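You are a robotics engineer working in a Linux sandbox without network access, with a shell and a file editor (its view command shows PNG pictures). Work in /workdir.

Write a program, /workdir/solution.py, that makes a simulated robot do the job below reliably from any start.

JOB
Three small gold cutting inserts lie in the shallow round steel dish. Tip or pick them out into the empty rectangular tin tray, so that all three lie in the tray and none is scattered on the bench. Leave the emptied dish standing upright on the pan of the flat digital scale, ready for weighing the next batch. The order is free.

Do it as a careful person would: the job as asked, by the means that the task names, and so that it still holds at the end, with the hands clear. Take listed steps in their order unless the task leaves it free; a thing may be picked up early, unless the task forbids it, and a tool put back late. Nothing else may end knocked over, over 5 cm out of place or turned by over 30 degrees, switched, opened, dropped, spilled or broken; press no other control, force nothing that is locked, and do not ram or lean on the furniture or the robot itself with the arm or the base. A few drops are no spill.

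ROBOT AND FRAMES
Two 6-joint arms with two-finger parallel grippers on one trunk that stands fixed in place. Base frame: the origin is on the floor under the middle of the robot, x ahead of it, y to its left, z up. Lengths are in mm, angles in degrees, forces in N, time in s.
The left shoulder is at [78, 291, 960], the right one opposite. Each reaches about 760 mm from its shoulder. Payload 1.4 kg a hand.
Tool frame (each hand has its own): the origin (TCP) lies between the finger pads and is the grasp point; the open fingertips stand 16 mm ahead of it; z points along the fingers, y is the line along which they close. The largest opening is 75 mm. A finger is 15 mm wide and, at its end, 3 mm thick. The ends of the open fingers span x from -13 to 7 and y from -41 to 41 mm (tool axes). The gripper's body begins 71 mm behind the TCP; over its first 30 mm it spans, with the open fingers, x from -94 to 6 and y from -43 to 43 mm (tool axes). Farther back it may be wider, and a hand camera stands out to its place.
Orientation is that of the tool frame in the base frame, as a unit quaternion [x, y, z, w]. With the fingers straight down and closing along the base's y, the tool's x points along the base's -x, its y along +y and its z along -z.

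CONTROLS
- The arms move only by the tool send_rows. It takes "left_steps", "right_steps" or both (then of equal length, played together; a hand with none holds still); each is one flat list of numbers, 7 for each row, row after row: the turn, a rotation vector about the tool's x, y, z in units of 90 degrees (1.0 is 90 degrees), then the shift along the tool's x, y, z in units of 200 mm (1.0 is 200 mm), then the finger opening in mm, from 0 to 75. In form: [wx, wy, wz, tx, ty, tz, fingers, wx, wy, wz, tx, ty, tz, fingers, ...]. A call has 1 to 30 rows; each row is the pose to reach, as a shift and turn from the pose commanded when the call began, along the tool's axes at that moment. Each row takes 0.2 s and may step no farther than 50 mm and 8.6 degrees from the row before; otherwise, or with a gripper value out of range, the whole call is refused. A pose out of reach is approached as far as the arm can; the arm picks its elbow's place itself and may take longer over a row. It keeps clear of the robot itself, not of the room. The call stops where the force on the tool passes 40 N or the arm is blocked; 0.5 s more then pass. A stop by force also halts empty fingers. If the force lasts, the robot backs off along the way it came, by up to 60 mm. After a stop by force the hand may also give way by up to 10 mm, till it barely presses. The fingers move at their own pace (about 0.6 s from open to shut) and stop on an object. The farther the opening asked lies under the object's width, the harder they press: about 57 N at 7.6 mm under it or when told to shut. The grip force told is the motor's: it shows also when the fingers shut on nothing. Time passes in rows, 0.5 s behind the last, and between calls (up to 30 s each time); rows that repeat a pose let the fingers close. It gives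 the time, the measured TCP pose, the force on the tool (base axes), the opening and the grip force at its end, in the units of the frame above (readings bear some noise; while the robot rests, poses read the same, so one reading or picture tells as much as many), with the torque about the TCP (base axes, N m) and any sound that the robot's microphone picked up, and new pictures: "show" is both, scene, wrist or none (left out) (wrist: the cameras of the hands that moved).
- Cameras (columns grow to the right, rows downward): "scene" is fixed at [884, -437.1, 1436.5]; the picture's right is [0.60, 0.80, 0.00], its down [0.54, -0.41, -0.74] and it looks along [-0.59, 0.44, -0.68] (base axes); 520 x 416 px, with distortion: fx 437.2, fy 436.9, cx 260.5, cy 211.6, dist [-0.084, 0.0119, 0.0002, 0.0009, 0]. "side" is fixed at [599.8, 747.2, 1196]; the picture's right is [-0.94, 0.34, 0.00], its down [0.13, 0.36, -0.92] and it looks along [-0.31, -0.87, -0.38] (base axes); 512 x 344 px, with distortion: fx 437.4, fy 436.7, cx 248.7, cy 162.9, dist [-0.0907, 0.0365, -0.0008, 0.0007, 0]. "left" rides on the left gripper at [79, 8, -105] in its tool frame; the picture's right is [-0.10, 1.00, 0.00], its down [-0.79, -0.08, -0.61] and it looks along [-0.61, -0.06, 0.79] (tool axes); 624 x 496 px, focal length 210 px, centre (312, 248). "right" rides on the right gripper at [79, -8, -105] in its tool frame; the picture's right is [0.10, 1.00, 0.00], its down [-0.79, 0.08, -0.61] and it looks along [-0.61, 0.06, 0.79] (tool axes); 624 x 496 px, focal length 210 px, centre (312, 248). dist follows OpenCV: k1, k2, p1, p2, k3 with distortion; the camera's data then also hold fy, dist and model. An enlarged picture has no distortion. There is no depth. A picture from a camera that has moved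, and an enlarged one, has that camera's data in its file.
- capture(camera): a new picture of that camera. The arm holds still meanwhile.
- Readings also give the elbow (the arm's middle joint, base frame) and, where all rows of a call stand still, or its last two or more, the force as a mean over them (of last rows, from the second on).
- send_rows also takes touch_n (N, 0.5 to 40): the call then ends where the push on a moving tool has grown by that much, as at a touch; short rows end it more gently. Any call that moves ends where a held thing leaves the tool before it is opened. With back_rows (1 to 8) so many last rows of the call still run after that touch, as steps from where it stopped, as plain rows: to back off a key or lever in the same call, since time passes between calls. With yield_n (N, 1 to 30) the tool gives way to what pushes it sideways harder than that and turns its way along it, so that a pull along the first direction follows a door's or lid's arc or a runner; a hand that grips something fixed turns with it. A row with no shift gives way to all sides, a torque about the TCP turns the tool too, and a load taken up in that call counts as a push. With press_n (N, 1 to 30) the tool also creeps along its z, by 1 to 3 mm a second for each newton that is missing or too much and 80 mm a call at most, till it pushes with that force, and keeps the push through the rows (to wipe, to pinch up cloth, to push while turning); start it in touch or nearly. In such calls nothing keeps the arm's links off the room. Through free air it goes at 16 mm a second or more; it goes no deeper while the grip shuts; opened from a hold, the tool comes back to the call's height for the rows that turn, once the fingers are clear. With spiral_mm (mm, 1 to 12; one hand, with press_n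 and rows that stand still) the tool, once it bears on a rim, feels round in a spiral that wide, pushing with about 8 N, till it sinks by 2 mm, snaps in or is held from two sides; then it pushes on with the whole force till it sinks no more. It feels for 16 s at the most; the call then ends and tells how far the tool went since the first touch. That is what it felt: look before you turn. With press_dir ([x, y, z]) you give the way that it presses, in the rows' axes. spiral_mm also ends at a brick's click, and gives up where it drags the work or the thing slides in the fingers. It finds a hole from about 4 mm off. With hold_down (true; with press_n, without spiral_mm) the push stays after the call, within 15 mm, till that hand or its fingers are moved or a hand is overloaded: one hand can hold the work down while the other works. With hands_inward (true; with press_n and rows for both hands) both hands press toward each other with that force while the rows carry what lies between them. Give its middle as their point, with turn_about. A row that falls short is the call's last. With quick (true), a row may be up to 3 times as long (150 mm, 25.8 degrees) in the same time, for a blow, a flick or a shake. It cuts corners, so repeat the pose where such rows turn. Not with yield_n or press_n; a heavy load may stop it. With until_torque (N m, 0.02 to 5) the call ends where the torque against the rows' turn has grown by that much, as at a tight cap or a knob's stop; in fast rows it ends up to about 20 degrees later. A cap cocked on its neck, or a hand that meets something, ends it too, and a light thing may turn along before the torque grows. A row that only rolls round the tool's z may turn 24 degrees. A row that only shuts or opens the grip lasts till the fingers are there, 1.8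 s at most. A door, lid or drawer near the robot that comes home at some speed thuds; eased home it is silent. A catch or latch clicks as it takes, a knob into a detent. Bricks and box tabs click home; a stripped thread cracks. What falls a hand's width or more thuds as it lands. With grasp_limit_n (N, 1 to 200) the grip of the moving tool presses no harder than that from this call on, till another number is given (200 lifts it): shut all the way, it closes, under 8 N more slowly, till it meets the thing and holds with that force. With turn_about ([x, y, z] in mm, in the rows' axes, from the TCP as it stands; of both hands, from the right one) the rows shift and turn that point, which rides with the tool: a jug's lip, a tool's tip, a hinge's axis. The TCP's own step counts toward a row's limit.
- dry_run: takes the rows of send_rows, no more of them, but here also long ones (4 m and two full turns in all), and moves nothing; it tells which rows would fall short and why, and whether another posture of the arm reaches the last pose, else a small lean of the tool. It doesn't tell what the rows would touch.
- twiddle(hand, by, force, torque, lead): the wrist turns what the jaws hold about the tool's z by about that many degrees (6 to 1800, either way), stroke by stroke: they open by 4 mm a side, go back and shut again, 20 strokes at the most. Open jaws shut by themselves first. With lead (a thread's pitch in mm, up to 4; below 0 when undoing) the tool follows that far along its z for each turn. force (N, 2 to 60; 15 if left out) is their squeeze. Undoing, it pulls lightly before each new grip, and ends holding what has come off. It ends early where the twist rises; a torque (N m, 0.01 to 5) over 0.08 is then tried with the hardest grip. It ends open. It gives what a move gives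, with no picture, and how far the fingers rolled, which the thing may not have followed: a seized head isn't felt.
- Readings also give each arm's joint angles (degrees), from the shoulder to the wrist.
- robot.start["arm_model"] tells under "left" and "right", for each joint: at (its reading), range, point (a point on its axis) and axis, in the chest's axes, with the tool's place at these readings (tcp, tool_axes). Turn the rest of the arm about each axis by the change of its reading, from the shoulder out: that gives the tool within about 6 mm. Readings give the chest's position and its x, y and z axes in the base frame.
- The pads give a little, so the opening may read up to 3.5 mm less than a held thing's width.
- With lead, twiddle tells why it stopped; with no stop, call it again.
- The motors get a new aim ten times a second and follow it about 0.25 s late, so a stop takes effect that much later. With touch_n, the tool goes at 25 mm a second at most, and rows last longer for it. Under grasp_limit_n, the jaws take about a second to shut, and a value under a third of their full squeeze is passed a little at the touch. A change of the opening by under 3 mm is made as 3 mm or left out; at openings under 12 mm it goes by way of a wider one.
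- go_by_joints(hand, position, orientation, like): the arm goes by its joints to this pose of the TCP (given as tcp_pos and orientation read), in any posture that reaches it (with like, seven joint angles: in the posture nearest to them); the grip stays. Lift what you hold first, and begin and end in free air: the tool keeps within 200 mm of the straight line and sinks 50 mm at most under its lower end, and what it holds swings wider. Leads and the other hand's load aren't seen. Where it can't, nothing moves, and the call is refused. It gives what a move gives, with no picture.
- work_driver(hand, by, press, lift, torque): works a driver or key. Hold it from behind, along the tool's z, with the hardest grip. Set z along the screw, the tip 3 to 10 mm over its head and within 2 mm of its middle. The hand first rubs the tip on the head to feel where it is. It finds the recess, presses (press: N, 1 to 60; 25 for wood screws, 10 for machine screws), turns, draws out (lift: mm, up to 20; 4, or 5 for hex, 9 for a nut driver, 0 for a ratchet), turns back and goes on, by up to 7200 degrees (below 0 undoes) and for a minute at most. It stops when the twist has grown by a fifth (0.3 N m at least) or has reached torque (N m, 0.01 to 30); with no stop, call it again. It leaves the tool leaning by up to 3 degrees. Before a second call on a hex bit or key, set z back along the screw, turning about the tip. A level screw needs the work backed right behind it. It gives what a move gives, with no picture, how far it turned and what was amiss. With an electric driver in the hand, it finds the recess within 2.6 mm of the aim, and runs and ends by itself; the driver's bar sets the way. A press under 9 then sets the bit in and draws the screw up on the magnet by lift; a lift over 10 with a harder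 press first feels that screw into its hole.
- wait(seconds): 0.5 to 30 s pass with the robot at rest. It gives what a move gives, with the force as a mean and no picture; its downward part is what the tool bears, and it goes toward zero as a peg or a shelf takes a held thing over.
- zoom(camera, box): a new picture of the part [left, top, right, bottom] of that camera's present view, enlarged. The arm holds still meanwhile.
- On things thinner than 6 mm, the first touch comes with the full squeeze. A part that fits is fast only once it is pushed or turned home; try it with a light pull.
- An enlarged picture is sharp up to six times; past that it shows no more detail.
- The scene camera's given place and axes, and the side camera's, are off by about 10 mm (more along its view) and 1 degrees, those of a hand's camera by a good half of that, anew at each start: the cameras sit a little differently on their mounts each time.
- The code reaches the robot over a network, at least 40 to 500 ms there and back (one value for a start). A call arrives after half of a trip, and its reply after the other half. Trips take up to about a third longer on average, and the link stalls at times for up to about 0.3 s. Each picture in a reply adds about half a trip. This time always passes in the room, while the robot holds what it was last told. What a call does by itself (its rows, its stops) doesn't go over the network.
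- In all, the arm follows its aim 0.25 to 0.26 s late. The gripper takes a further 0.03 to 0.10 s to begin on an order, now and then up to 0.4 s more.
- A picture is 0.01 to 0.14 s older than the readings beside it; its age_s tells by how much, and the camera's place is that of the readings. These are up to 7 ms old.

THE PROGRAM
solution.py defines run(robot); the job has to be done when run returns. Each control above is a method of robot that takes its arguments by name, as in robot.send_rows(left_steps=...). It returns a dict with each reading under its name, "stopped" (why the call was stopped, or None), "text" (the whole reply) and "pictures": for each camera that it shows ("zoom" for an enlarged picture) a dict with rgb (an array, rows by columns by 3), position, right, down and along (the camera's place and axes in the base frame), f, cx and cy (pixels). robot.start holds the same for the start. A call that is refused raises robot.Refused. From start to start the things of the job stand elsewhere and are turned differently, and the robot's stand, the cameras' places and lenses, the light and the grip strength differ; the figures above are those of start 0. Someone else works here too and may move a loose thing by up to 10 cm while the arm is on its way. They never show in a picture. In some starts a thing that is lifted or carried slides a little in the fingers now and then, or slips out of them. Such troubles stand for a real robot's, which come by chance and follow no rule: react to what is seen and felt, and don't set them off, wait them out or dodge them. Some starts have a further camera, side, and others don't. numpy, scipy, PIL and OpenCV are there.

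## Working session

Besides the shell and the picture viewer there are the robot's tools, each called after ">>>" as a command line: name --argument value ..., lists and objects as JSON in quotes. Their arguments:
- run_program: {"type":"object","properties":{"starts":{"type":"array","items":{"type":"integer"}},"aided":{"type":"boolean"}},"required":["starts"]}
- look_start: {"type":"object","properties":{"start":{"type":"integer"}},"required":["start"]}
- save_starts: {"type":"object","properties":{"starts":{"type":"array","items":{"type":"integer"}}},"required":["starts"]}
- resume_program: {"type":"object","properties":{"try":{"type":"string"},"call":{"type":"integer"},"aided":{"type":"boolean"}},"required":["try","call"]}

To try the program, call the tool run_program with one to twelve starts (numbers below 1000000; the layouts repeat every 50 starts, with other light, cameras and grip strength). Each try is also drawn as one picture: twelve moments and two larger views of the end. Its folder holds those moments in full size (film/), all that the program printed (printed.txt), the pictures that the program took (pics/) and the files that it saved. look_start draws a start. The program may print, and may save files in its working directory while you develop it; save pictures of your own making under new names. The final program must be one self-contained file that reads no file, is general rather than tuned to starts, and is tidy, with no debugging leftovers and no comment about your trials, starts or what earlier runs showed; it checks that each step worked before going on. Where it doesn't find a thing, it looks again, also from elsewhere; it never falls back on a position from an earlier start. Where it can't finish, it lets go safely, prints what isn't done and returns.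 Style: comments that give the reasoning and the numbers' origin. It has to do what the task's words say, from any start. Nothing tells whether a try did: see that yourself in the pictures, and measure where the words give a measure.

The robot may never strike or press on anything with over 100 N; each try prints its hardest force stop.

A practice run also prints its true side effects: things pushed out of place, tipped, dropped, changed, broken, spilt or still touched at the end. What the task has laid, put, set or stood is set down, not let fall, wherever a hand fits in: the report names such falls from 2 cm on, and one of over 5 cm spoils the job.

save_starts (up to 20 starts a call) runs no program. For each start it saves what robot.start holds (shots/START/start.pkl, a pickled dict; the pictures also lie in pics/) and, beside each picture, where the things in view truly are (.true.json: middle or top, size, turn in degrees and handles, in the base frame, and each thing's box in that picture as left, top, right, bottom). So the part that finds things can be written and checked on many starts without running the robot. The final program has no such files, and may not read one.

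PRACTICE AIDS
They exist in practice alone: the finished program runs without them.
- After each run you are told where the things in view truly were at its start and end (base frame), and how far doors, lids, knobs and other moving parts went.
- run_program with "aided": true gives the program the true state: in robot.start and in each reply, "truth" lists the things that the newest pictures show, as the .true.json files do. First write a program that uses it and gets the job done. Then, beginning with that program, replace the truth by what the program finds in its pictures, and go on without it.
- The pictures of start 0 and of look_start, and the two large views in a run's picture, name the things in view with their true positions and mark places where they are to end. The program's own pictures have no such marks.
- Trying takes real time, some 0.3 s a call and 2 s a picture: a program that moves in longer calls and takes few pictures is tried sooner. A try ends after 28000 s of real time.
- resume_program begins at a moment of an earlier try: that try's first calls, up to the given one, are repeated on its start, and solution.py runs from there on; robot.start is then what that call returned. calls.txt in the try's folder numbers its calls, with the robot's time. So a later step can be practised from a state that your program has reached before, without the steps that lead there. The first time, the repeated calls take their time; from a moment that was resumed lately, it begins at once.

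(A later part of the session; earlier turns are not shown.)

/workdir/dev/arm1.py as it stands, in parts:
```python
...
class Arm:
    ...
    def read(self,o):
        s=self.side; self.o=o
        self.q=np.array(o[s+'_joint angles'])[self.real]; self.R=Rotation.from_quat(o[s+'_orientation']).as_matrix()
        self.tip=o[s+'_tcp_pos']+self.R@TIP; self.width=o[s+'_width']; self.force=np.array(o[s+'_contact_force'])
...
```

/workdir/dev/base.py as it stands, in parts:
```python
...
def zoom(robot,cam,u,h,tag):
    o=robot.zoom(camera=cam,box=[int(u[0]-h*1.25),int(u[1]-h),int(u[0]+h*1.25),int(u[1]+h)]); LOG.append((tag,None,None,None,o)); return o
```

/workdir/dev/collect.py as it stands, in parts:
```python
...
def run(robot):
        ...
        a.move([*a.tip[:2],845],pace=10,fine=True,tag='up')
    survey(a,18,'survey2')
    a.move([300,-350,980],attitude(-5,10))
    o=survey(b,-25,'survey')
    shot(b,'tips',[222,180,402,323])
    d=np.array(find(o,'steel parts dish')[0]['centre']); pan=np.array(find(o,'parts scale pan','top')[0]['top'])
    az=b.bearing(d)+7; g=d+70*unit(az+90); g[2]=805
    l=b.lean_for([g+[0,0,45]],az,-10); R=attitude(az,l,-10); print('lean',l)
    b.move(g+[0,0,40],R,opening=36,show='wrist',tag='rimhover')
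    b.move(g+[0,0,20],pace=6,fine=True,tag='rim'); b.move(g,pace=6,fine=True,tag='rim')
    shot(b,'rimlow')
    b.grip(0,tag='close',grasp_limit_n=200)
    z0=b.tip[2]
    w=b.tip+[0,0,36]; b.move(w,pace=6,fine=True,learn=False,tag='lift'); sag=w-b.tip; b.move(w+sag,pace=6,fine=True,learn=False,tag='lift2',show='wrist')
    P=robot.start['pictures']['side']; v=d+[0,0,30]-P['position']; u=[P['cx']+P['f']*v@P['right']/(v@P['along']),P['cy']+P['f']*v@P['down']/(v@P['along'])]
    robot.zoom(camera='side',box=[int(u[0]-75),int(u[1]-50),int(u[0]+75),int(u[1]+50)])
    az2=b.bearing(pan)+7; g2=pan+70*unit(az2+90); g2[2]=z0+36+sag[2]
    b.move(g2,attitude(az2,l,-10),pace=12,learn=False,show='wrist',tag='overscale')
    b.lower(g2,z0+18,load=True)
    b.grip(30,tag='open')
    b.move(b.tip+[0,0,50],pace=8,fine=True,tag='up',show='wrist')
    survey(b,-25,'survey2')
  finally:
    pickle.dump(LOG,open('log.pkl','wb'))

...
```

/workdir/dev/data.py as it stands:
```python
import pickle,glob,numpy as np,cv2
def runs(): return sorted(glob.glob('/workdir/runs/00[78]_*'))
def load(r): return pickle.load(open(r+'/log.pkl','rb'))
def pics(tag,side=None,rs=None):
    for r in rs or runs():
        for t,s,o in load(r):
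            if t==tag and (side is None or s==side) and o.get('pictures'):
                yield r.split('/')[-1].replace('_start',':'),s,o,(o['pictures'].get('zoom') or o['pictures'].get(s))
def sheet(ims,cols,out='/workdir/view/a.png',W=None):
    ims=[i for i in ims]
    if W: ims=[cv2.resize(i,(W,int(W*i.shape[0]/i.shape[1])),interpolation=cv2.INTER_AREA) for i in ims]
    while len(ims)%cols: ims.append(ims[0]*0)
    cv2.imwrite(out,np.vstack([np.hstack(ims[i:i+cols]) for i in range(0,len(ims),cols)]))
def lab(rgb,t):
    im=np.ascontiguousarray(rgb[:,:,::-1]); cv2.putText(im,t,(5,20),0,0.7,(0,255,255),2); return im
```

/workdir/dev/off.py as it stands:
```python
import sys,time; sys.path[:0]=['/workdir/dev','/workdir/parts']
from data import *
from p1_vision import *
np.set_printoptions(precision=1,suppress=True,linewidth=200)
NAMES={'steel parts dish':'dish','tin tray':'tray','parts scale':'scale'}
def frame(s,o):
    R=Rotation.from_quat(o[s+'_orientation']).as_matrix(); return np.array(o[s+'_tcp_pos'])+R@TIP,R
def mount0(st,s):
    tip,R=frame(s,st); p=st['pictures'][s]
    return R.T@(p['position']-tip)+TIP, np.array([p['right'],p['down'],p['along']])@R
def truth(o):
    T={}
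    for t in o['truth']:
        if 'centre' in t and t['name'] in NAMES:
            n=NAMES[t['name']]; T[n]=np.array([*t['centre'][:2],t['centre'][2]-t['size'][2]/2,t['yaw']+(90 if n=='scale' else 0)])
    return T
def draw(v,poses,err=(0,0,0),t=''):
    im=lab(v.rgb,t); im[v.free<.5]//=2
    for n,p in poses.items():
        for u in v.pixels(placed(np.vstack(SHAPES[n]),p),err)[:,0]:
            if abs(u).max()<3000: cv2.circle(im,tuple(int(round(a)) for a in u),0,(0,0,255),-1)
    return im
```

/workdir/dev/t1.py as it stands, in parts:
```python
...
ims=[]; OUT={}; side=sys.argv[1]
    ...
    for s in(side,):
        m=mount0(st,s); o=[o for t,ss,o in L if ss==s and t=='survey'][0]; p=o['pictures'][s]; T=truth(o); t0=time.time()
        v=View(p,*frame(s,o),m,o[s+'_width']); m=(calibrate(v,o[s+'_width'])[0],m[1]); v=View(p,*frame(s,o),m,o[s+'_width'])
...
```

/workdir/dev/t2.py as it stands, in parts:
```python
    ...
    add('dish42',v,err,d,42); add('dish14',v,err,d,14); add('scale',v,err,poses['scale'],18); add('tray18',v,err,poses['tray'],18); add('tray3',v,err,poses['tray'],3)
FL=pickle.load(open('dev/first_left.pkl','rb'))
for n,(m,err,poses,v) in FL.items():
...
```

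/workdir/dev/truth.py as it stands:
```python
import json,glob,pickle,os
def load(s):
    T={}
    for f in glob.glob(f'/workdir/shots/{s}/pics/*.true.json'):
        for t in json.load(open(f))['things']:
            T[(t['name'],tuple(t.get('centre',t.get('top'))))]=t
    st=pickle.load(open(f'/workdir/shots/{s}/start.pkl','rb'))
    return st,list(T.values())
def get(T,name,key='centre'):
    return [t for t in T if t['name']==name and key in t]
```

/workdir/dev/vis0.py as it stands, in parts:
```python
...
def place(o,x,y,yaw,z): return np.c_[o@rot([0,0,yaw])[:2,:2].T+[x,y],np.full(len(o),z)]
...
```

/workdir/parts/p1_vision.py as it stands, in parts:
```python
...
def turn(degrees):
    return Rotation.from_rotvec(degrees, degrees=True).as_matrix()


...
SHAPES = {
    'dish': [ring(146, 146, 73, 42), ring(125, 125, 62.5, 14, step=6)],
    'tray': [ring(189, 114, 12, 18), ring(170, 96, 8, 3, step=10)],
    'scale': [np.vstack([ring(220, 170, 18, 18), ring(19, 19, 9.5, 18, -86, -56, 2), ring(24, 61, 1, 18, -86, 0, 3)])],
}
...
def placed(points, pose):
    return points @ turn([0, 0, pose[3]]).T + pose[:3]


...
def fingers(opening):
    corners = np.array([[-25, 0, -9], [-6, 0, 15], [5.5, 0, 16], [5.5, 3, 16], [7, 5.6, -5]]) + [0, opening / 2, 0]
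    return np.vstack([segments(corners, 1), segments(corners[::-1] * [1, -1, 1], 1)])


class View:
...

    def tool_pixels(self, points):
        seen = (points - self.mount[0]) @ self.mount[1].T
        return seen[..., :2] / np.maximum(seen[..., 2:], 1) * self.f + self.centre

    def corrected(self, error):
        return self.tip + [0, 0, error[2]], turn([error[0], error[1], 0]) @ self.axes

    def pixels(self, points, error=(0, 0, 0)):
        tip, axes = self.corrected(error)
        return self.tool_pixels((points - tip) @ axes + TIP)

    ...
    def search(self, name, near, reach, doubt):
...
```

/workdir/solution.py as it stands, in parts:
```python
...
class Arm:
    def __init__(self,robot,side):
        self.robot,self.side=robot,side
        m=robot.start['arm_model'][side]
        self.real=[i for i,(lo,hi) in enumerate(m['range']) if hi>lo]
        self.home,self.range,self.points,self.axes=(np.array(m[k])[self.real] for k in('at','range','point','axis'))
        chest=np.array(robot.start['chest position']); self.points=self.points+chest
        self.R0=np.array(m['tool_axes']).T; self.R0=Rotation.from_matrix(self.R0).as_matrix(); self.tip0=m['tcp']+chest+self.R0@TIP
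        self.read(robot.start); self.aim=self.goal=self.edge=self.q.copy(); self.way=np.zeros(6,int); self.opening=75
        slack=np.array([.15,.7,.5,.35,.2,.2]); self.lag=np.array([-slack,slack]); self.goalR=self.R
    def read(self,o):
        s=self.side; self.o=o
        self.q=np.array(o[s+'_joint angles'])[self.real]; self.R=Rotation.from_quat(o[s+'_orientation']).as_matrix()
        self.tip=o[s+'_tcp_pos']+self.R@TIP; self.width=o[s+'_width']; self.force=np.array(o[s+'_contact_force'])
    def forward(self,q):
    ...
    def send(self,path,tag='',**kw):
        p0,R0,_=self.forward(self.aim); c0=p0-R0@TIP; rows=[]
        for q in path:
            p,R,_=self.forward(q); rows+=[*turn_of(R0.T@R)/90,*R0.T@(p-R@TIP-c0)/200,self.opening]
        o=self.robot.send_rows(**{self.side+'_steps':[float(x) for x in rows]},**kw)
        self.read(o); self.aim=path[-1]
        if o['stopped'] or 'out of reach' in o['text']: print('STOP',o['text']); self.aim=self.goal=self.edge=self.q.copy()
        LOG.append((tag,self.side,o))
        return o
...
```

```bash
cd /workdir; python3 - <<'EOF'
s=open('parts/p1_vision.py').read()
s=s.replace("""    def tool_pixels(self""","""    def hide(self, points):
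        hull = cv2.convexHull(np.round(self.pixels(points)).astype(np.int32))
        cv2.fillConvexPoly(self.free, hull, 0)
        cv2.polylines(self.free, [hull], True, 0, 7)
        self.edges *= self.free

    def tool_pixels(self""",1)
open('parts/p1_vision.py','w').write(s)
EOF
python3 dev/t1.py left | cut -c1-150
cat > dev/t8.py <<'EOF'
from off import *
F=pickle.load(open('dev/first_left.pkl','rb')); ims=[]
for r in runs():
    L=load(r); n=r.split('/')[-1].replace('_start',':'); m,err,poses,v0=F[n]; skew=v0.axes.T@v0.corrected(err)[1]; rise=err[2]; dish=poses['dish']; line=n
    for t,s,o in L:
        if s!='left': continue
        if t=='close': tip,R=frame(s,o); rel=(R@skew).T@(dish[:3]-tip-[0,0,rise]); line+=' w%.1f'%o['left_width']
        if t in('rimhover','rimlow','lift2','overscale') and o.get('pictures'):
            tip,R=frame(s,o); v=View(o['pictures'][s],tip+[0,0,rise],R@skew,m,o['left_width'])
            if t[:3]=='rim':
                sc,dish,e=v.search('dish',dish,60,(1.5,1.5,6))[0]; skew=R.T@v.corrected(e)[1]; rise+=e[2]; line+=' |%s %.2f %s'%(t[3],sc,e)
            else:
                ex=np.r_[v.tip+v.axes@rel,0]; sc,p,e=v.search('dish',ex,30,(5,5,10))[0]; Q=turn([e[0],e[1],0])
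                un=lambda P:(P-v.tip-[0,0,e[2]])@Q+v.tip
                line+=' |%s %.2f %s d%s'%(t[:2],sc,e[:2],un(p[:3])-ex[:3])
                if t=='overscale':
                    v.hide(un(placed(np.vstack(SHAPES['dish'])[:,0],p))); T=truth(o)['scale']
                    R=v.search('scale',T,130,(1.5,1.5,4)); sc,q,e2=R[0]; other=[x[0] for x in R if np.linalg.norm(x[1][:2]-q[:2])>25]
                    line+=' scale %.2f/%.2f %s %s'%(sc,max(other+[0]),(q-T)[[0,1,3]],e2); ims.append(draw(v,{'scale':q},e2,n)[:330])
    print(line)
sheet(ims[:9],3)
EOF
python3 dev/t8.py
```

```text
007:1 dish 0.74/0.00 [-4.2  7.5] err [ 0.9 -2.4  1.9] | tray 0.80/0.35 [-7.4  6.4 -2.4] | scale 0.81/0.49 [ 5.4  3.9 -1.8] | joint [-0.2 -1.5  5. ] [-
007:2 dish 0.78/0.00 [3.6 7.7] err [-1.  -2.9  2.4] | tray 0.74/0.44 [ 15.8   8.2 179.9] | scale 0.73/0.43 [1.8 4.9 0.9] | joint [-1.1 -1.9  6. ] [ 1.
007:3 dish 0.76/0.00 [ -2.8 -10.8] err [0.9 5.2 0.8] | tray 0.77/0.42 [-15.   -1.3 354.6] | scale 0.54/0.46 [ 8.9 -8.7 -2.1] | joint [ 1.1  3.9 -3.5] 
007:5 dish 0.82/0.00 [1.2 0.9] err [-0.8 -2.3  1.5] | tray 0.80/0.80 [ 14.4 -18.1 182.7] | scale 0.85/0.48 [ 2.5 -1.5  0.2] | joint [ 0.1 -1.8  6.9] [
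008:10 dish 0.77/0.00 [ -4.2 -10.1] err [ 1.   1.3 -0.9] | tray 0.75/0.57 [ -3.   -2.3 179.4] | scale 0.51/0.45 [ 57.6  -9.8 181.2] | joint [1.8 1.2 0
008:12 dish 0.77/0.65 [2.9 4.8] err [-3.5 -4.8  5.3] | tray 0.73/0.46 [ 7.6 11.2 -1.4] | scale 0.75/0.42 [ 4.9  3.6 -0.5] | joint [-2.2 -3.9 10.9] [ 1
008:16 dish 0.76/0.00 [-2.5  1.7] err [3.4 0.6 1.8] | tray 0.77/0.44 [ -2.1   4.4 179.7] | scale 0.49/0.46 [ 62.1  -1.8 179.8] | joint [2.9 1.6 1.7] [
008:17 dish 0.79/0.00 [-1.3  4.8] err [-1.2 -1.6  3.3] | tray 0.79/0.34 [2.5 4.2 1.2] | scale 0.57/0.48 [1.5 6.5 0.1] | joint [-0.5 -1.   6.9] [-1.9  
008:21 dish 0.80/0.00 [-4.8  9.6] err [-0.1 -2.8  1.9] | tray 0.80/0.43 [ 4.6  6.2 -0.1] | scale 0.82/0.48 [2.3 9.1 0.6] | joint [ 0.2 -3.1  6.5] [-0.
008:27 dish 0.76/0.00 [-1.2 -1.3] err [ 2.7  0.4 -0.3] | tray 0.76/0.48 [  3.1  -3.4 177.1] | scale 0.77/0.47 [ 3.  -2.6 -0.2] | joint [2.2 1.  0.6] [
008:4 dish 0.79/0.63 [  3.7 -10.1] err [ 4.5  4.2 -0.8] | tray 0.78/0.42 [  5.6  -5.6 182.1] | scale 0.85/0.53 [ 0.5 -9.   1.3] | joint [ 4.6  4.  -3.
008:51 dish 0.79/0.00 [-2.5  2.6] err [ 0.4 -3.3  2.1] | tray 0.83/0.36 [-11.4   0.1  -3.6] | scale 0.80/0.50 [ 10.    4.2 357.1] | joint [ 0.1 -2.2  
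008:6 dish 0.77/0.00 [-3.8  4.7] err [-0.8 -2.2  3.5] | tray 0.76/0.41 [-7.8 10.  -0.5] | scale 0.78/0.45 [ 5.1  3.  -1.6] | joint [-0.8 -1.5  6.6] [-
008:8 dish 0.77/0.00 [4.6 8.3] err [-1.8 -2.6  3.7] | tray 0.79/0.38 [ 12.5   5.6 181.5] | scale 0.71/0.43 [2.3 5.8 0.7] | joint [-1.2 -2.   6.6] [ 2.
007:1 |h 0.78 [ 0.6  0.2 -4. ] |l 0.80 [-0.1  0.4  0.1] w4.4 |ov 0.73 [-8.4 -2.7] d[ 1.5 -3.  -3.8] scale 0.34/0.28 [ 35.    0.1 358.5] [-0.4  0.1  0.8]
007:2 |h 0.79 [ 0.7  0.7 -2. ] |l 0.78 [-0.1 -0.6 -1. ] w4.8 |ov 0.55 [-2.3  2.2] d[  1.6  -2.6 -13.6] scale 0.60/0.32 [ 3.5 -1.6  2. ] [-0.8  0.2  2. ]
007:3 |h 0.76 [ 0.6  1.3 -1.2] |l 0.78 [-0.2  0.2 -0.2] w4.5 |ov 0.75 [-6.5 -0.5] d[ 4.1  4.1 -2.3] scale 0.51/0.27 [-0.5  2.5 -3. ] [-0.9  0.3  1.6]
007:5 |h 0.82 [ 0.8  0.3 -3.8] |l 0.81 [ 0.2 -0.6 -1.1] w5.5 |ov 0.72 [-6.6  1.7] d[ 2.5  4.3 -9.2] scale 0.34/0.33 [ 23.6 -23.8 270.2] [ 0.2 -0.3  0.4]
008:10 |h 0.74 [ 0.7  0.1 -3.4] |l 0.78 [0.1 0.  0.1] w5.0 |li 0.69 [-7.6  6.6] d[ 0.4  1.2 -5.2] |ov 0.54 [-4.1 -2.3] d[-5.2 12.6 -2.9] scale 0.64/0.23 [ 2.3 -0.8  0.6] [-0.6  0.1  0.6]
008:12 |h 0.80 [0.8 0.6 1.6] |l 0.78 [ 0.4 -0.8 -4.2] w4.2 |li 0.74 [-5.9  8.8] d[ 1.  -5.  -1.6] |ov 0.67 [-7.5  2.3] d[ 4.7 -5.3 -3. ] scale 0.62/0.35 [ 3.1 -1.9  1.3] [-0.8  0.2  2.1]
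008:16 |h 0.74 [ 0.4 -0.2 -3. ] |l 0.74 [-0.8 -0.3 -0.1] w4.0 |li 0.68 [-5.7  6.4] d[ 0.4  3.3 -4.2] |ov 0.70 [-8.4  2.1] d[ 0.2  2.4 -5.7] scale 0.58/0.29 [ 1.4 -2.   0.3] [-0.8  0.2  1.6]
008:17 |h 0.80 [-0.4  0.4 -1.6] |l 0.81 [ 0.3 -0.7 -4. ] w4.8 |li 0.77 [-7.8  5.9] d[ 0.2  0.4 -8.4] |ov 0.61 [-4.5 -1.5] d[-4.9  9.1 -6.6] scale 0.51/0.24 [ 1.  -1.4  1.5] [-0.6 -0.   0.7]
008:21 |h 0.83 [ 0.4 -0.1 -3.4] |l 0.82 [-0.   0.2 -0.9] w4.6 |li 0.76 [-8.8  6. ] d[ 1.4 -2.3 -4.5] |ov 0.57 [-3.8 -1.7] d[ 2.   2.9 -9.6] scale 0.53/0.23 [ 2.  -0.1  1.7] [-0.8  0.3  1.5]
008:27 |h 0.77 [ 0.5  0.4 -2.1] |l 0.75 [-0.2 -0.6 -1.7] w4.5 |li 0.70 [-6.9  7.3] d[ 3.   4.1 -5.5] |ov 0.46 [-2.6  3.1] d[-7.5 16.9 -8.4] scale 0.61/0.36 [ 1.3 -0.1  0.1] [-1.2  0.5  1.8]
008:4 |h 0.79 [ 0.8 -0.1 -5.6] |l 0.82 [-0.7 -0.4  0.9] w4.7 |li 0.75 [-4.6  8.5] d[2.6 1.3 0.1] |ov 0.78 [-8.6  2.7] d[ 2.8  1.8 -0.2] scale 0.77/0.31 [ 3.3 -4.6  0.5] [-0.8  0.5  1.8]
008:51 |h 0.79 [ 0.7  0.7 -4.2] |l 0.81 [ 0.3  0.3 -1.1] w4.6 |li 0.76 [-8.1  4.2] d[ 1.6 -1.4 -5.4] |ov 0.76 [-9.6 -2.4] d[ 2.  -1.4 -7.1] scale 0.31/0.24 [33.1 -0.8 -2.2] [-0.4  0.3  1.5]
008:6 |h 0.78 [ 0.5  0.  -3.8] |l 0.80 [ 0.1 -0.2 -1. ] w3.7 |li 0.76 [-7.   7.1] d[-0.2 -3.  -6.2] |ov 0.50 [-3.9 -0.3] d[-1.7 13.2 -4.8] scale 0.47/0.19 [ 0.3  0.4 -0.5] [-0.4  0.2  1. ]
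008:8 |h 0.80 [ 0.5  0.1 -3.6] |l 0.81 [-0.4 -0.4 -1. ] w3.5 |li 0.73 [-7.3  5.6] d[ 1.5 -0.5 -6.1] |ov 0.73 [-9.3  0.2] d[ 0.7 -0.7 -6.8] scale 0.73/0.32 [ 2.1 -1.   2.1] [-1.   0.2  2.8]
```

View /workdir/view/a.png

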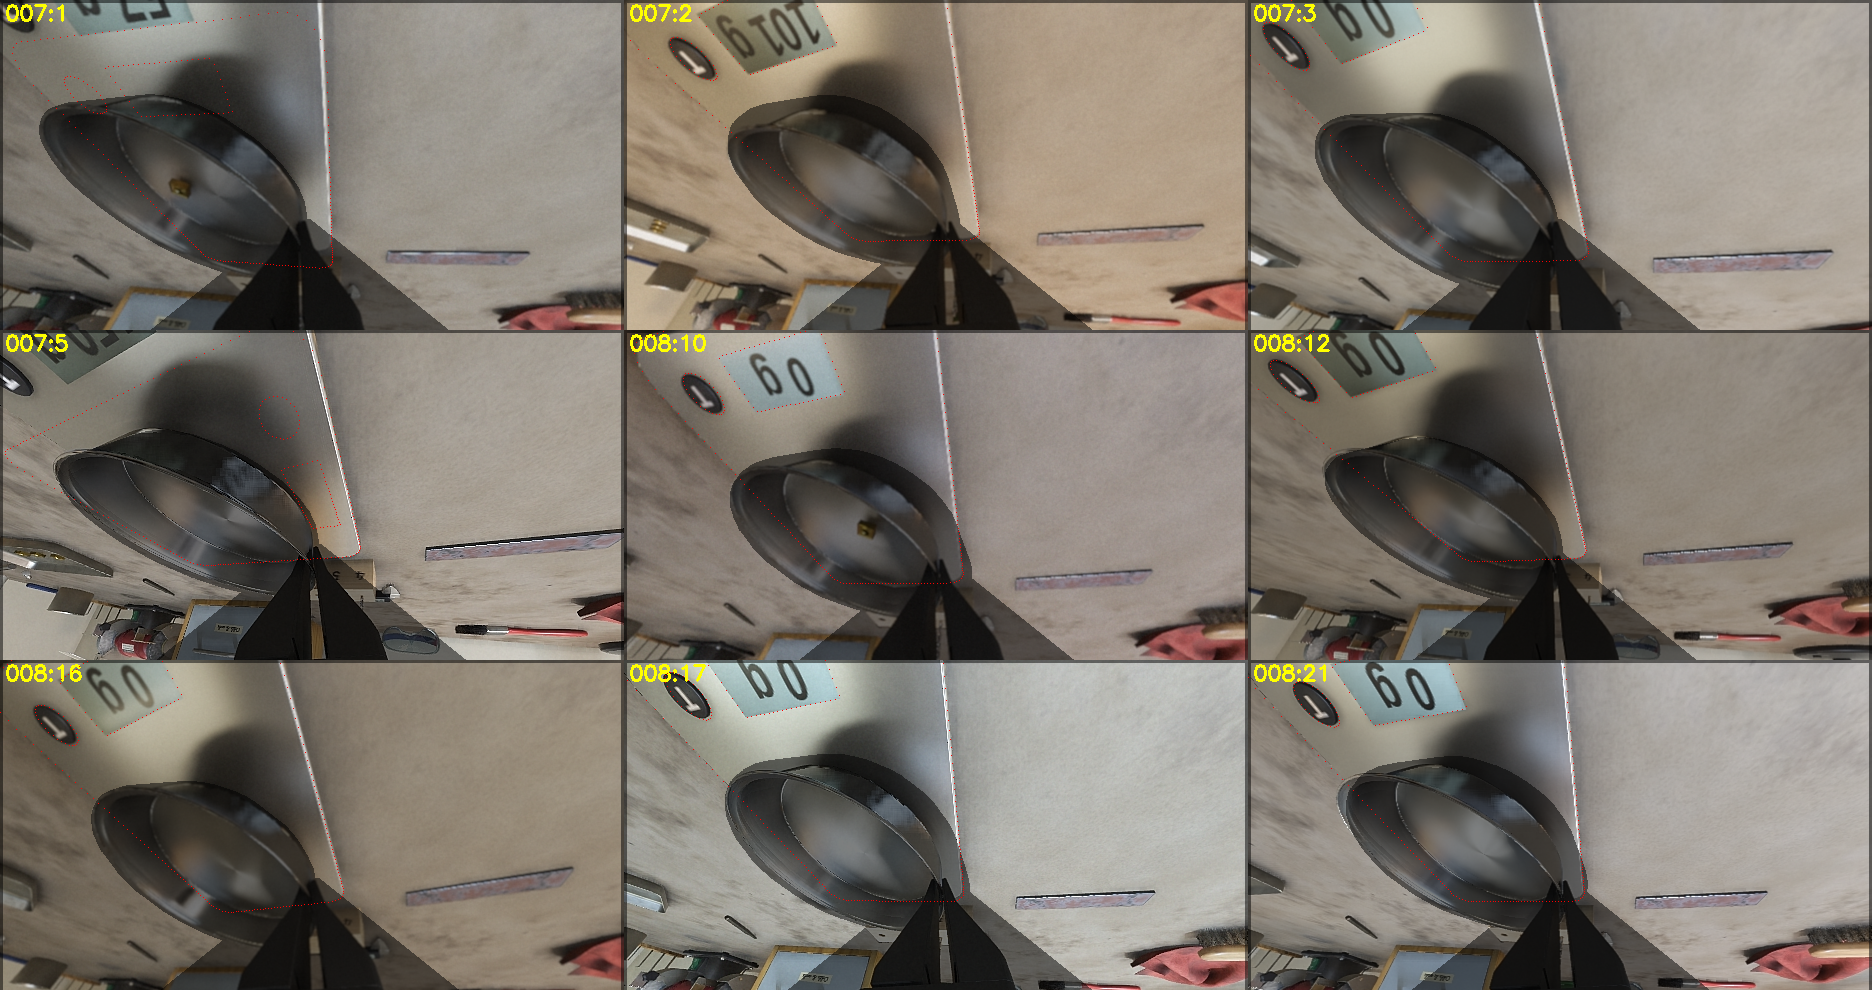

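```bash
cd /workdir; cat > parts/a_vision.py <<'EOF'
"""Move the three cutting inserts from the dish into the tray, then stand the dish on the scale.

The right hand picks the inserts one by one; the left hand carries the dish by its rim. The arms are
soft and their readings are some millimetres and degrees off, so every grasp and every set-down is aimed
with the camera of the hand that does it, and heights are confirmed by touch.

Lengths are in mm and angles in degrees. A pose is [x, y, z of the foot, yaw] in the base frame.
"""
import cv2
import numpy as np
from scipy.ndimage import map_coordinates, maximum_filter
from scipy.signal import correlate
from scipy.spatial.transform import Rotation

# Measured sizes of the bench and the things; heights count from a thing's foot.
BENCH = 780.
DISH_FLOOR, DISH_RIM = 14, 42
TRAY_FLOOR = 4
SCALE_TOP = 18
PAN_OFFSET = 18                 # from the scale's middle to the pan's, away from the display
TIP = np.array([0, 0, 16.])     # midway between the fingertips, in the tool frame
UP = np.array([0, 0, 1.])


class Trouble(Exception):
    """A step that cannot be completed."""


# ---------------------------------------------------------------- geometry

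def turn(degrees):
    return Rotation.from_rotvec(degrees, degrees=True).as_matrix()


def turn_of(matrix):
    return Rotation.from_matrix(matrix).as_rotvec(degrees=True)


def unit(angle):
    angle = np.radians(angle)
    return np.stack([np.cos(angle), np.sin(angle), 0 * angle], -1)


def apart(a, b):
    """Horizontal distance."""
    return np.linalg.norm(np.asarray(a)[..., :2] - np.asarray(b)[..., :2], axis=-1)


def placed(points, pose):
    return points @ turn(pose[3] * UP).T + pose[:3]


def outside(point, pose, length, width):
    """How far a point lies outside a rectangle (negative inside)."""
    local = (np.asarray(point)[..., :3] - pose[:3]) @ turn(pose[3] * UP)
    return (np.abs(local[..., :2]) - [length / 2, width / 2]).max(-1)


def attitude(heading, lean, cant=0):
    """Tool axes: fingers down, their tips swung forward along the heading by lean and to its left by cant."""
    return turn(heading * UP) @ turn([cant, 0, 0]) @ turn([0, -lean, 0]) @ np.diag([-1., 1, -1])


def dashes(corners, step):
    """A polyline as tiny dashes [dash, end, xyz], so that a projection gives both place and direction."""
    way = np.r_[0, np.cumsum(np.linalg.norm(np.diff(corners, axis=0), axis=1))]
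    at = np.arange(step / 2, way[-1], step)[:, None] + [-0.1, 0.1]
    return np.stack([np.interp(at, way, column) for column in corners.T], -1)


def ring(length, width, corner, middle, step=4):
    """The dashes of a level, rounded rectangle."""
    angles = np.arange(3., 364, 6)
    corners = np.sign(unit(angles)) * [length / 2 - corner, width / 2 - corner, 0] + corner * unit(angles)
    return dashes(corners + middle, step)


# The measured edges by which each thing is recognised, one array for each height: rim and floor of dish
# and tray; the scale's plate with its tare button and display, which tell its two ends apart.
SHAPES = {
    'dish': [ring(146, 146, 73, DISH_RIM * UP), ring(125, 125, 62.5, DISH_FLOOR * UP, 6)],
    'tray': [ring(189, 114, 12, 18 * UP), ring(170, 96, 8, TRAY_FLOOR * UP, 10)],
    'scale': [np.vstack([ring(220, 170, 18, SCALE_TOP * UP), ring(19, 19, 9.5, [-86, -56, SCALE_TOP], 2),
                         ring(24, 61, 1, [-86, 0, SCALE_TOP], 3)])],
}
YAWS = {'dish': [0], 'tray': range(0, 180, 5), 'scale': range(0, 360, 5)}


def outline(name, pose):
    return placed(np.vstack(SHAPES[name]), pose)


def finger_outline(opening):
    """The last 25 mm of both fingers as the hand's camera sees them, in the tool frame."""
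    corners = np.array([[-25, 0, -9], [-6, 0, 15], [5.5, 0, 16], [5.5, 3, 16], [7, 5.6, -5]]) + [0, opening / 2, 0]
    return np.vstack([dashes(corners, 1), dashes(corners[::-1] * [1, -1, 1], 1)])


# ---------------------------------------------------------------- pictures

def sample(image, pixels):
    return map_coordinates(image, [pixels[..., 1], pixels[..., 0]], order=1)


def blurred(image, sigma):
    if np.iscomplexobj(image):
        return blurred(image.real, sigma) + 1j * blurred(image.imag, sigma)
    return cv2.GaussianBlur(image, (0, 0), sigma)


def gradient(image):
    """Directions in a picture are complex numbers: column + i * row."""
    return (cv2.Sobel(image, cv2.CV_32F, 1, 0) + 1j * cv2.Sobel(image, cv2.CV_32F, 0, 1)) / 8


def normals(ends):
    along = (ends[:, 1] - ends[:, 0]) @ [1, 1j]
    return -1j * along / (np.abs(along) + 1e-12)


def log_colours(rgb, sigma):
    """Differences of these do not depend on the exposure; the 12 keeps the grain of dark parts down."""
    return np.log(blurred(rgb.astype(np.float32), sigma) + 12)


def edge_field(rgb):
    """Edges in brightness or hue, each with a length of 0 to 1 and with twice its angle.

    Steel mirrors the room, so neither an edge's contrast nor which side is the darker can be foretold:
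    squaring drops the sign, and the length levels off from a step of 2 % a pixel on.
    """
    colours = log_colours(rgb, 0.8)
    field = blurred(gradient(colours.mean(2)) ** 2 + gradient(colours[..., 0] - colours[..., 2]) ** 2, 0.8)
    strength = np.sqrt(np.abs(field)) + 1e-9
    return field / (strength * (strength + 0.02))


class View:
    """A hand camera's picture, with the pose that the hand is believed to have had.

    An "error" is what that belief lacks: [tilt about x, tilt about y, height], taken at the fingertips.
    Things of known size on a level bench reveal it. Errors sideways or in heading stay hidden, but do no
    harm, for they shift the fingers and what is seen next to them alike.
    """

    def __init__(self, picture, tip, axes, mount, opening):
        self.rgb, self.focal = picture['rgb'], picture['f']
        self.centre = np.array([picture['cx'], picture['cy']]) - 0.5
        self.tip, self.axes, self.mount, self.opening = tip, axes, mount, opening
        # The gripper fills the picture under a roof that slopes away from the two fingertips.
        left, right = self.tool_pixels(np.array([[7, -opening / 2 - 5, 17], [7, opening / 2 + 5, 17]]))
        rows, columns = np.indices(self.rgb.shape[:2])
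        aside = np.maximum(np.maximum(left[0] - columns, columns - right[0]), 0)
        roof = np.interp(columns, *np.array([left, right]).T) + 0.8 * aside
        self.free = np.pad((rows < roof)[3:-3, 3:-3], 3).astype(np.float32)
        self.edges = edge_field(self.rgb) * self.free

    def hide(self, points):
        """Leave out what lies behind a thing."""
        hull = cv2.convexHull(np.round(self.pixels(points)).astype(np.int32))
        cv2.fillConvexPoly(self.free, hull, 0)
        cv2.polylines(self.free, [hull], True, 0, 7)
        self.edges *= self.free

    def corrected(self, error):
        return self.tip + error[2] * UP, turn([error[0], error[1], 0]) @ self.axes

    def tool_pixels(self, points):
        seen = (points - self.mount[0]) @ self.mount[1].T
        return seen[..., :2] / np.maximum(seen[..., 2:], 1) * self.focal + self.centre

    def pixels(self, points, error=(0, 0, 0)):
        tip, axes = self.corrected(error)
        return self.tool_pixels((points - tip) @ axes + TIP)

    def eye(self, error=(0, 0, 0)):
        tip, axes = self.corrected(error)
        return tip + axes @ (self.mount[0] - TIP)

    def plan(self, middle, half, z, step, error=(0, 0, 0)):
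        """A square of the level plane z as seen from above: its points, colours and visibility."""
        ticks = np.arange(-int(half / step), int(half / step) + 1) * step
        points = np.stack(np.broadcast_arrays(middle[0] + ticks, middle[1] + ticks[:, None], z), -1)
        pixels = self.pixels(points, error).astype(np.float32)
        return (points, cv2.remap(self.rgb, pixels, None, cv2.INTER_LINEAR),
                cv2.remap(self.free, pixels, None, cv2.INTER_NEAREST))

    def camera_place(self):
        """Where the camera really sits on the hand (up to some 15 mm off), or None if the fingers don't show."""
        fingers, (place, axes) = finger_outline(self.opening), self.mount
        normal, best = normals(self.tool_pixels(fingers)), np.zeros(3)
        for span, step, sigma in ((16, 1, 1.2), (1.5, 0.25, 0.7)):
            ticks = np.arange(-span, span + step / 2, step)
            shifts = best + np.stack(np.meshgrid(ticks, ticks, 2 * ticks[abs(ticks) < 0.7 * span]), -1).reshape(-1, 3) @ axes
            slope = gradient(log_colours(self.rgb, sigma).mean(2))
            brighter = (sample(slope, self.tool_pixels(fingers[:, 0] - shifts[:, None])) / normal).real
            scores = (brighter / (np.abs(brighter) + 0.06)).mean(1)     # the black fingers score about 0.8
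            best = shifts[scores.argmax()]
        return place + best if scores.max() > 0.6 else None

    def candidates(self, name, near, reach, error):
        """Rough poses with their scores: the shape's edges are slid over plan views, at each yaw."""
        step, layers, scores = 3., [], []
        for shape in SHAPES[name]:
            points, rgb, free = self.plan(near, reach + 120, near[2] + shape[0, 0, 2], step, error)
            layers.append((shape, blurred(edge_field(rgb) * cv2.erode(free, np.ones((7, 7))), 1)))
        for yaw in YAWS[name]:
            scores.append(0)
            for shape, field in layers:
                cells = (shape @ turn(yaw * UP).T)[..., :2] / step + 50
                template = np.zeros((101, 101), np.complex64)
                np.add.at(template, tuple(np.round(cells[:, 0, ::-1].T).astype(int)), normals(cells) ** 2)
                scores[-1] += correlate(field, template, 'same', 'fft').real
        scores = np.array(scores) * (apart(points, near) < reach)
        peaks = np.argwhere((scores == maximum_filter(scores, (3, 7, 7), mode='wrap')) & (scores > 0))
        return [(scores[k, i, j], np.r_[points[i, j, :2], near[2], YAWS[name][k]], error) for k, i, j in peaks]

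    def fit(self, name, pose, error, doubt, reaches):
        """Pull a shape onto the nearest edges; doubt is the error's expected size. Gives (support, pose, error).

        Support is the share of the visible outline that lies on edges of the right direction. A thing that
        is mostly out of sight cannot earn much.
        """
        spread, guess = np.r_[doubt, 30, 30, 0.01, 20], np.r_[0, 0, 0, pose]
        state = np.r_[error, pose]

        def project(state):
            return self.pixels(outline(name, state[3:]), state)

        def probe(ends, offsets):
            normal = normals(ends)
            across = np.c_[normal.real, normal.imag]
            return across, (sample(self.edges, ends[:, :1] + offsets[..., None] * across[:, None]) / normal[:, None] ** 2).real

        for reach in reaches:
            ends, offsets = project(state), np.linspace(-reach, reach, 41)
            per_mm = np.maximum(self.focal / np.linalg.norm(outline(name, state[3:])[:, 0] - self.eye(), axis=1), 0.8)
            across, match = probe(ends, per_mm[:, None] * offsets)
            best = np.argmax(match * np.exp(-0.5 * (offsets / reach) ** 2), 1)
            miss, weight = offsets[best], np.maximum(match[np.arange(len(best)), best], 0)
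            slopes = np.stack([((project(state + d / 100) - ends)[:, 0] * across).sum(1) * 100 / per_mm
                               for d in np.diag(spread)], 1)
            change = np.zeros(len(state))
            for _ in range(4):      # least squares that discount stray edges; about ten dashes count as one reading
                trust = 0.1 * weight / (1 + ((miss - slopes @ change) / (0.35 * reach)) ** 2)
                change = np.linalg.solve(slopes.T @ (slopes * trust[:, None]) + np.eye(len(state)),
                                         slopes.T @ (trust * miss) - (state - guess) / spread)
            state += change * spread
        ends = project(state)
        support = probe(ends, np.array([[-1, 0, 1]]))[1].max(1).sum()
        return support / max(sample(self.free, ends[:, 0]).sum(), 0.6 * len(ends)), state[3:], state[:3]

    def search(self, name, near, reach, doubt):
        """The best (support, pose, error) for a thing within reach of a place."""
        tilts = np.arange(-(doubt[0] // 2), doubt[0] // 2 + 1) * 2.5
        rough = [c for a in tilts for b in tilts for c in self.candidates(name, near, reach, np.array([a, b, 0]))]
        fits = [self.fit(name, pose, error, doubt, (10, 7, 5, 3, 2, 1.5))
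                for _, pose, error in sorted(rough, key=lambda c: -c[0])[:10]]
        if not fits:
            return 0, near, np.zeros(3)
        # A rolled rim shows several edges side by side, so try the neighbouring errors too, each with the
        # thing moved so that it keeps its place in the picture.
        _, pose, error = max(fits, key=lambda fit: fit[0])
        ray = (pose[:3] - self.eye(error)) @ self.corrected(error)[1]
        for other in error + np.vstack([np.diag([1, 1, 4]), -np.diag([1, 1, 4])]):
            eye, way = self.eye(other), self.corrected(other)[1] @ ray
            fits.append(self.fit(name, np.r_[eye + way * (pose[2] - eye[2]) / way[2], pose[3]], other, doubt, (3, 2, 1.5, 1.5)))
        return max(fits, key=lambda fit: fit[0])

    def inserts(self, middle, reach, floor):
        """The inserts on a level floor, as rows of [x, y, floor, direction of their flats], clearest first."""
        points, rgb, _ = self.plan(middle, reach + 25, floor + 4, 1.)
        red, green, blue = np.moveaxis(log_colours(rgb, 0.7), -1, 0)
        # Under warm or cold light, grey things keep green - blue near 1.2 * (red - green). Gold lies about
        # 0.4 above that, wood about 0.15; wood is wide, though, and goes with the local median.
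        gold = np.clip(green - blue - 1.2 * np.abs(red - green), 0, 1)
        gold -= cv2.medianBlur((gold * 255).astype(np.uint8), 45) / np.float32(255)
        blobs, slope, found = blurred(gold, 3), gradient(gold), []
        peaks = (blobs == maximum_filter(blobs, 9)) & (blobs > 0.1) & (apart(points, middle) < reach)
        for i, j in sorted(np.argwhere(peaks), key=lambda peak: -blobs[tuple(peak)]):
            distance, bright = apart(points, points[i, j]), gold > 0.5 * blobs[i, j]
            near = distance < 13        # an insert is a rhombus of 19 by 16 mm, nearly a square
            spot = points[bright & near].mean(0)
            if bright[(distance > 16) & (distance < 22)].mean() < 0.2 and all(apart(spot, f) > 11 for f in found):
                flats = np.angle(np.sum(slope[near] ** 4 / (np.abs(slope[near]) ** 2 + 1e-9)), deg=True) / 4
                found.append([*spot[:2], floor, flats])
        return np.reshape(found, (-1, 4))


EOF
cat > parts/b_hand.py <<'EOF'
# ---------------------------------------------------------------- one arm

class Hand:
    """An arm with its gripper and camera. Places are those of the fingertips, corrected by what was seen."""

    def __init__(self, robot, side):
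        self.robot, self.side = robot, side
        model, chest = robot.start['arm_model'][side], np.array(robot.start['chest position'])
        self.joints = [i for i, (low, high) in enumerate(model['range']) if high > low]
        self.home, self.limits, points, self.joint_axes = (
            np.array(model[key])[self.joints] for key in ('at', 'range', 'point', 'axis'))
        self.joint_points = points + chest
        self.home_axes = Rotation.from_matrix(np.transpose(model['tool_axes'])).as_matrix()
        self.home_tip = model['tcp'] + chest + self.home_axes @ TIP
        self.skew, self.rise = np.eye(3), 0.    # true against read: the tool's turn, and its height
        self.calibrated = self.levelled = False
        self.read(robot.start)
        self.picture = robot.start['pictures'][side]
        self.mount = ((self.picture['position'] - self.tip) @ self.axes + TIP,
                      np.array([self.picture[key] for key in ('right', 'down', 'along')]) @ self.axes)
        self.opening = self.width
        # Friction leaves each joint short of its command by about this much, whichever way it last went.
        slack = np.array([0.15, 0.7, 0.5, 0.35, 0.2, 0.2])
        self.lag, self.rising = np.array([-slack, slack]), np.zeros(6, int)
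        self.command = self.goal = self.farthest = self.angles

    def read(self, reply):
        self.angles = np.array(reply[self.side + '_joint angles'])[self.joints]
        self.read_axes = Rotation.from_quat(reply[self.side + '_orientation']).as_matrix()
        self.read_tip = reply[self.side + '_tcp_pos'] + self.read_axes @ TIP
        self.width = reply[self.side + '_width']

    @property
    def tip(self):
        return self.read_tip + self.rise * UP

    @property
    def axes(self):
        return self.read_axes @ self.skew

    @property
    def holding(self):
        """Shut on nothing, the jaws read under 1 mm; on the dish's wall, the thinnest load, 3.5 mm or more."""
        return self.opening == 0 and self.width > 2

    def correct(self, view, error):
        view.tip, view.axes = view.corrected(error)
        self.skew, self.rise = self.read_axes.T @ view.axes, view.tip[2] - self.read_tip[2]
        self.levelled = True

    def forward(self, angles):
        """Tip, axes and Jacobian as they would be read; a radian of turn counts like 200 mm."""
        axes, shift, hinges, pivots = np.eye(3), np.zeros(3), [], []
        for axis, point, step in zip(self.joint_axes, self.joint_points, turn(self.joint_axes * (angles - self.home)[:, None])):
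            hinges.append(axes @ axis)
            pivots.append(axes @ point + shift)
            shift, axes = shift + axes @ (point - step @ point), axes @ step
        tip = axes @ self.home_tip + shift
        return tip, axes @ self.home_axes, np.hstack([np.cross(hinges, tip - pivots), 200 * np.array(hinges)]).T

    def inverse(self, tip, axes, angles, fine=False):
        """Joint angles for a pose, and by how much they miss it. Fine: the elbow rests and the lean gives."""
        weights, free = np.repeat([1, 0.1 if fine else 1], 3), np.array([1, 1, not fine, 1, 1, 1])
        for _ in range(40):
            at, facing, jacobian = self.forward(angles)
            miss = weights * np.r_[tip - at, 200 * np.radians(turn_of(axes @ facing.T))]
            jacobian = jacobian * weights[:, None] * free
            step = np.degrees(np.linalg.solve(jacobian.T @ jacobian + 30 * np.eye(6), jacobian.T @ miss))
            if np.abs(step).max() < 0.003:
                break
            angles = np.clip(angles + step * min(1, 20 / np.abs(step).max()), self.limits[:, 0] + 2, self.limits[:, 1] - 2)
            angles[2] = max(angles[2], 26)      # the arm is stretched straight at about 19
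        return angles, np.linalg.norm(miss)

    def bearing(self, point):
        return np.angle((point[:2] - self.joint_points[0, :2]) @ [1, 1j], deg=True)

    def lean_for(self, tips, heading, cant=0, leans=range(20, 41, 2)):
        """The least lean that reaches these places with room left in elbow and wrist, or None.

        Upright fingers reach only some 480 mm; past 40 degrees the camera comes too near the bench.
        """
        for lean in leans:
            solutions = (self.inverse(tip, attitude(heading, lean, cant), self.home) for tip in tips)
            if all(miss < 1 and angles[2] > 38 and angles[3] < 84 for angles, miss in solutions):
                return lean
        return None

    def send(self, path, **options):
        """Play a path of joint angles. Gives whether it ran to its end."""
        tip, axes, _ = self.forward(self.command)
        rows = []
        for at, facing, _ in map(self.forward, path):
            shift = (at - facing @ TIP) - (tip - axes @ TIP)
            rows += [*turn_of(axes.T @ facing) / 90, *shift @ axes / 200, self.opening]
        reply = self.robot.send_rows(**{self.side + '_steps': [float(value) for value in rows]}, **options)
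        self.read(reply)
        self.command = path[-1]
        if reply['stopped'] or 'out of reach' in reply['text']:
            self.command = self.goal = self.farthest = self.angles
            return False
        return True

    def drive(self, tip, axes, pace, fine):
        """Go straight to a pose (as read), at pace mm a row, with each joint led by its lag.

        The elbow sticks the most and jumps when it turns back, so fine moves do without it.
        """
        free = np.array([1, 1, not fine, 1, 1, 1], bool)
        angles = np.where(free, self.goal, self.angles)
        start, facing, _ = self.forward(angles)
        shift, swing = tip - start, turn_of(axes @ facing.T)
        count = int(min(24, max(np.linalg.norm(shift), 5 * np.linalg.norm(swing)) / pace)) + 2
        lead, path = self.command - angles, []
        for row in range(1, 30):
            share = (1 - np.cos(np.pi * min(1, row / count))) / 2
            angles, _ = self.inverse(start + share * shift, turn(share * swing) @ facing, angles, fine)
            turned_back = ((angles - self.farthest) * (2 * self.rising - 1) < -0.12) & free
            self.rising = np.where(turned_back, 1 - self.rising, self.rising)
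            self.farthest = np.where((angles - self.farthest) * (2 * self.rising - 1) > 0, angles, self.farthest)
            wanted = np.where(free, self.lag[self.rising, range(6)], lead)
            lead = lead + np.clip(wanted - lead, -0.6, 0.6)
            path.append(np.clip(angles + lead, self.limits[:, 0] + 0.3, self.limits[:, 1] - 0.3))
            if row >= count and np.allclose(lead, wanted):
                break
        self.goal = angles
        return self.send(path)

    def move(self, tip, axes, opening=None):
        """A move through free air with no heavy load, from which the joints' lags are learnt."""
        self.opening = self.opening if opening is None else opening
        before = self.angles
        done = self.drive(tip - self.rise * UP, axes @ self.skew.T, 20, False)
        for joint in np.flatnonzero(done & ((self.angles - before) * (2 * self.rising - 1) > 1)):
            way = self.rising[joint], joint
            self.lag[way] += 0.3 * (self.command[joint] - self.angles[joint] - self.lag[way])
        return done

    def shift(self, by, swing=np.eye(3), pace=6, fine=True):
        """Shift and turn the goal, which keeps whatever sag or press there is."""
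        tip, axes, _ = self.forward(np.r_[self.goal[:2], self.angles[2] if fine else self.goal[2], self.goal[3:]])
        return self.drive(tip + by, swing @ axes, pace, fine)

    def lift(self, z):
        self.shift(max(z - self.tip[2] + self.press, 0) * UP, pace=8)

    @property
    def press(self):
        """How far the goal lies under the tips: a push of about 0.7 N a mm, or (negative) a load's sag."""
        return self.forward(self.angles)[0][2] - self.forward(np.r_[self.goal[:2], self.angles[2], self.goal[3:]])[0][2]

    def lower(self, spot):
        """Step down to a spot until the tips stall and bear no load. Gives whether that was at its height.

        The force reading is mostly friction, so a touch is told by the tips staying behind their goal.
        """
        trail, sunk, aside = [(0, self.tip[2])], 0, spot - self.tip
        while self.tip[2] > spot[2] - 12:
            step = np.clip(self.tip[2] - spot[2] - 6, 3, 12)
            if not self.shift(np.r_[aside[:2], -step], pace=4):
                return False
            sunk += step
            moving = trail[-1][1] - self.tip[2] > step / 2
            aside = (spot - self.tip) * (0.7 if moving else 0)
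            trail.append((sunk, self.tip[2]))
            stall = max(sunk - then for then, z in trail if z - self.tip[2] < 1.5)
            there = self.tip[2] < spot[2] + 8
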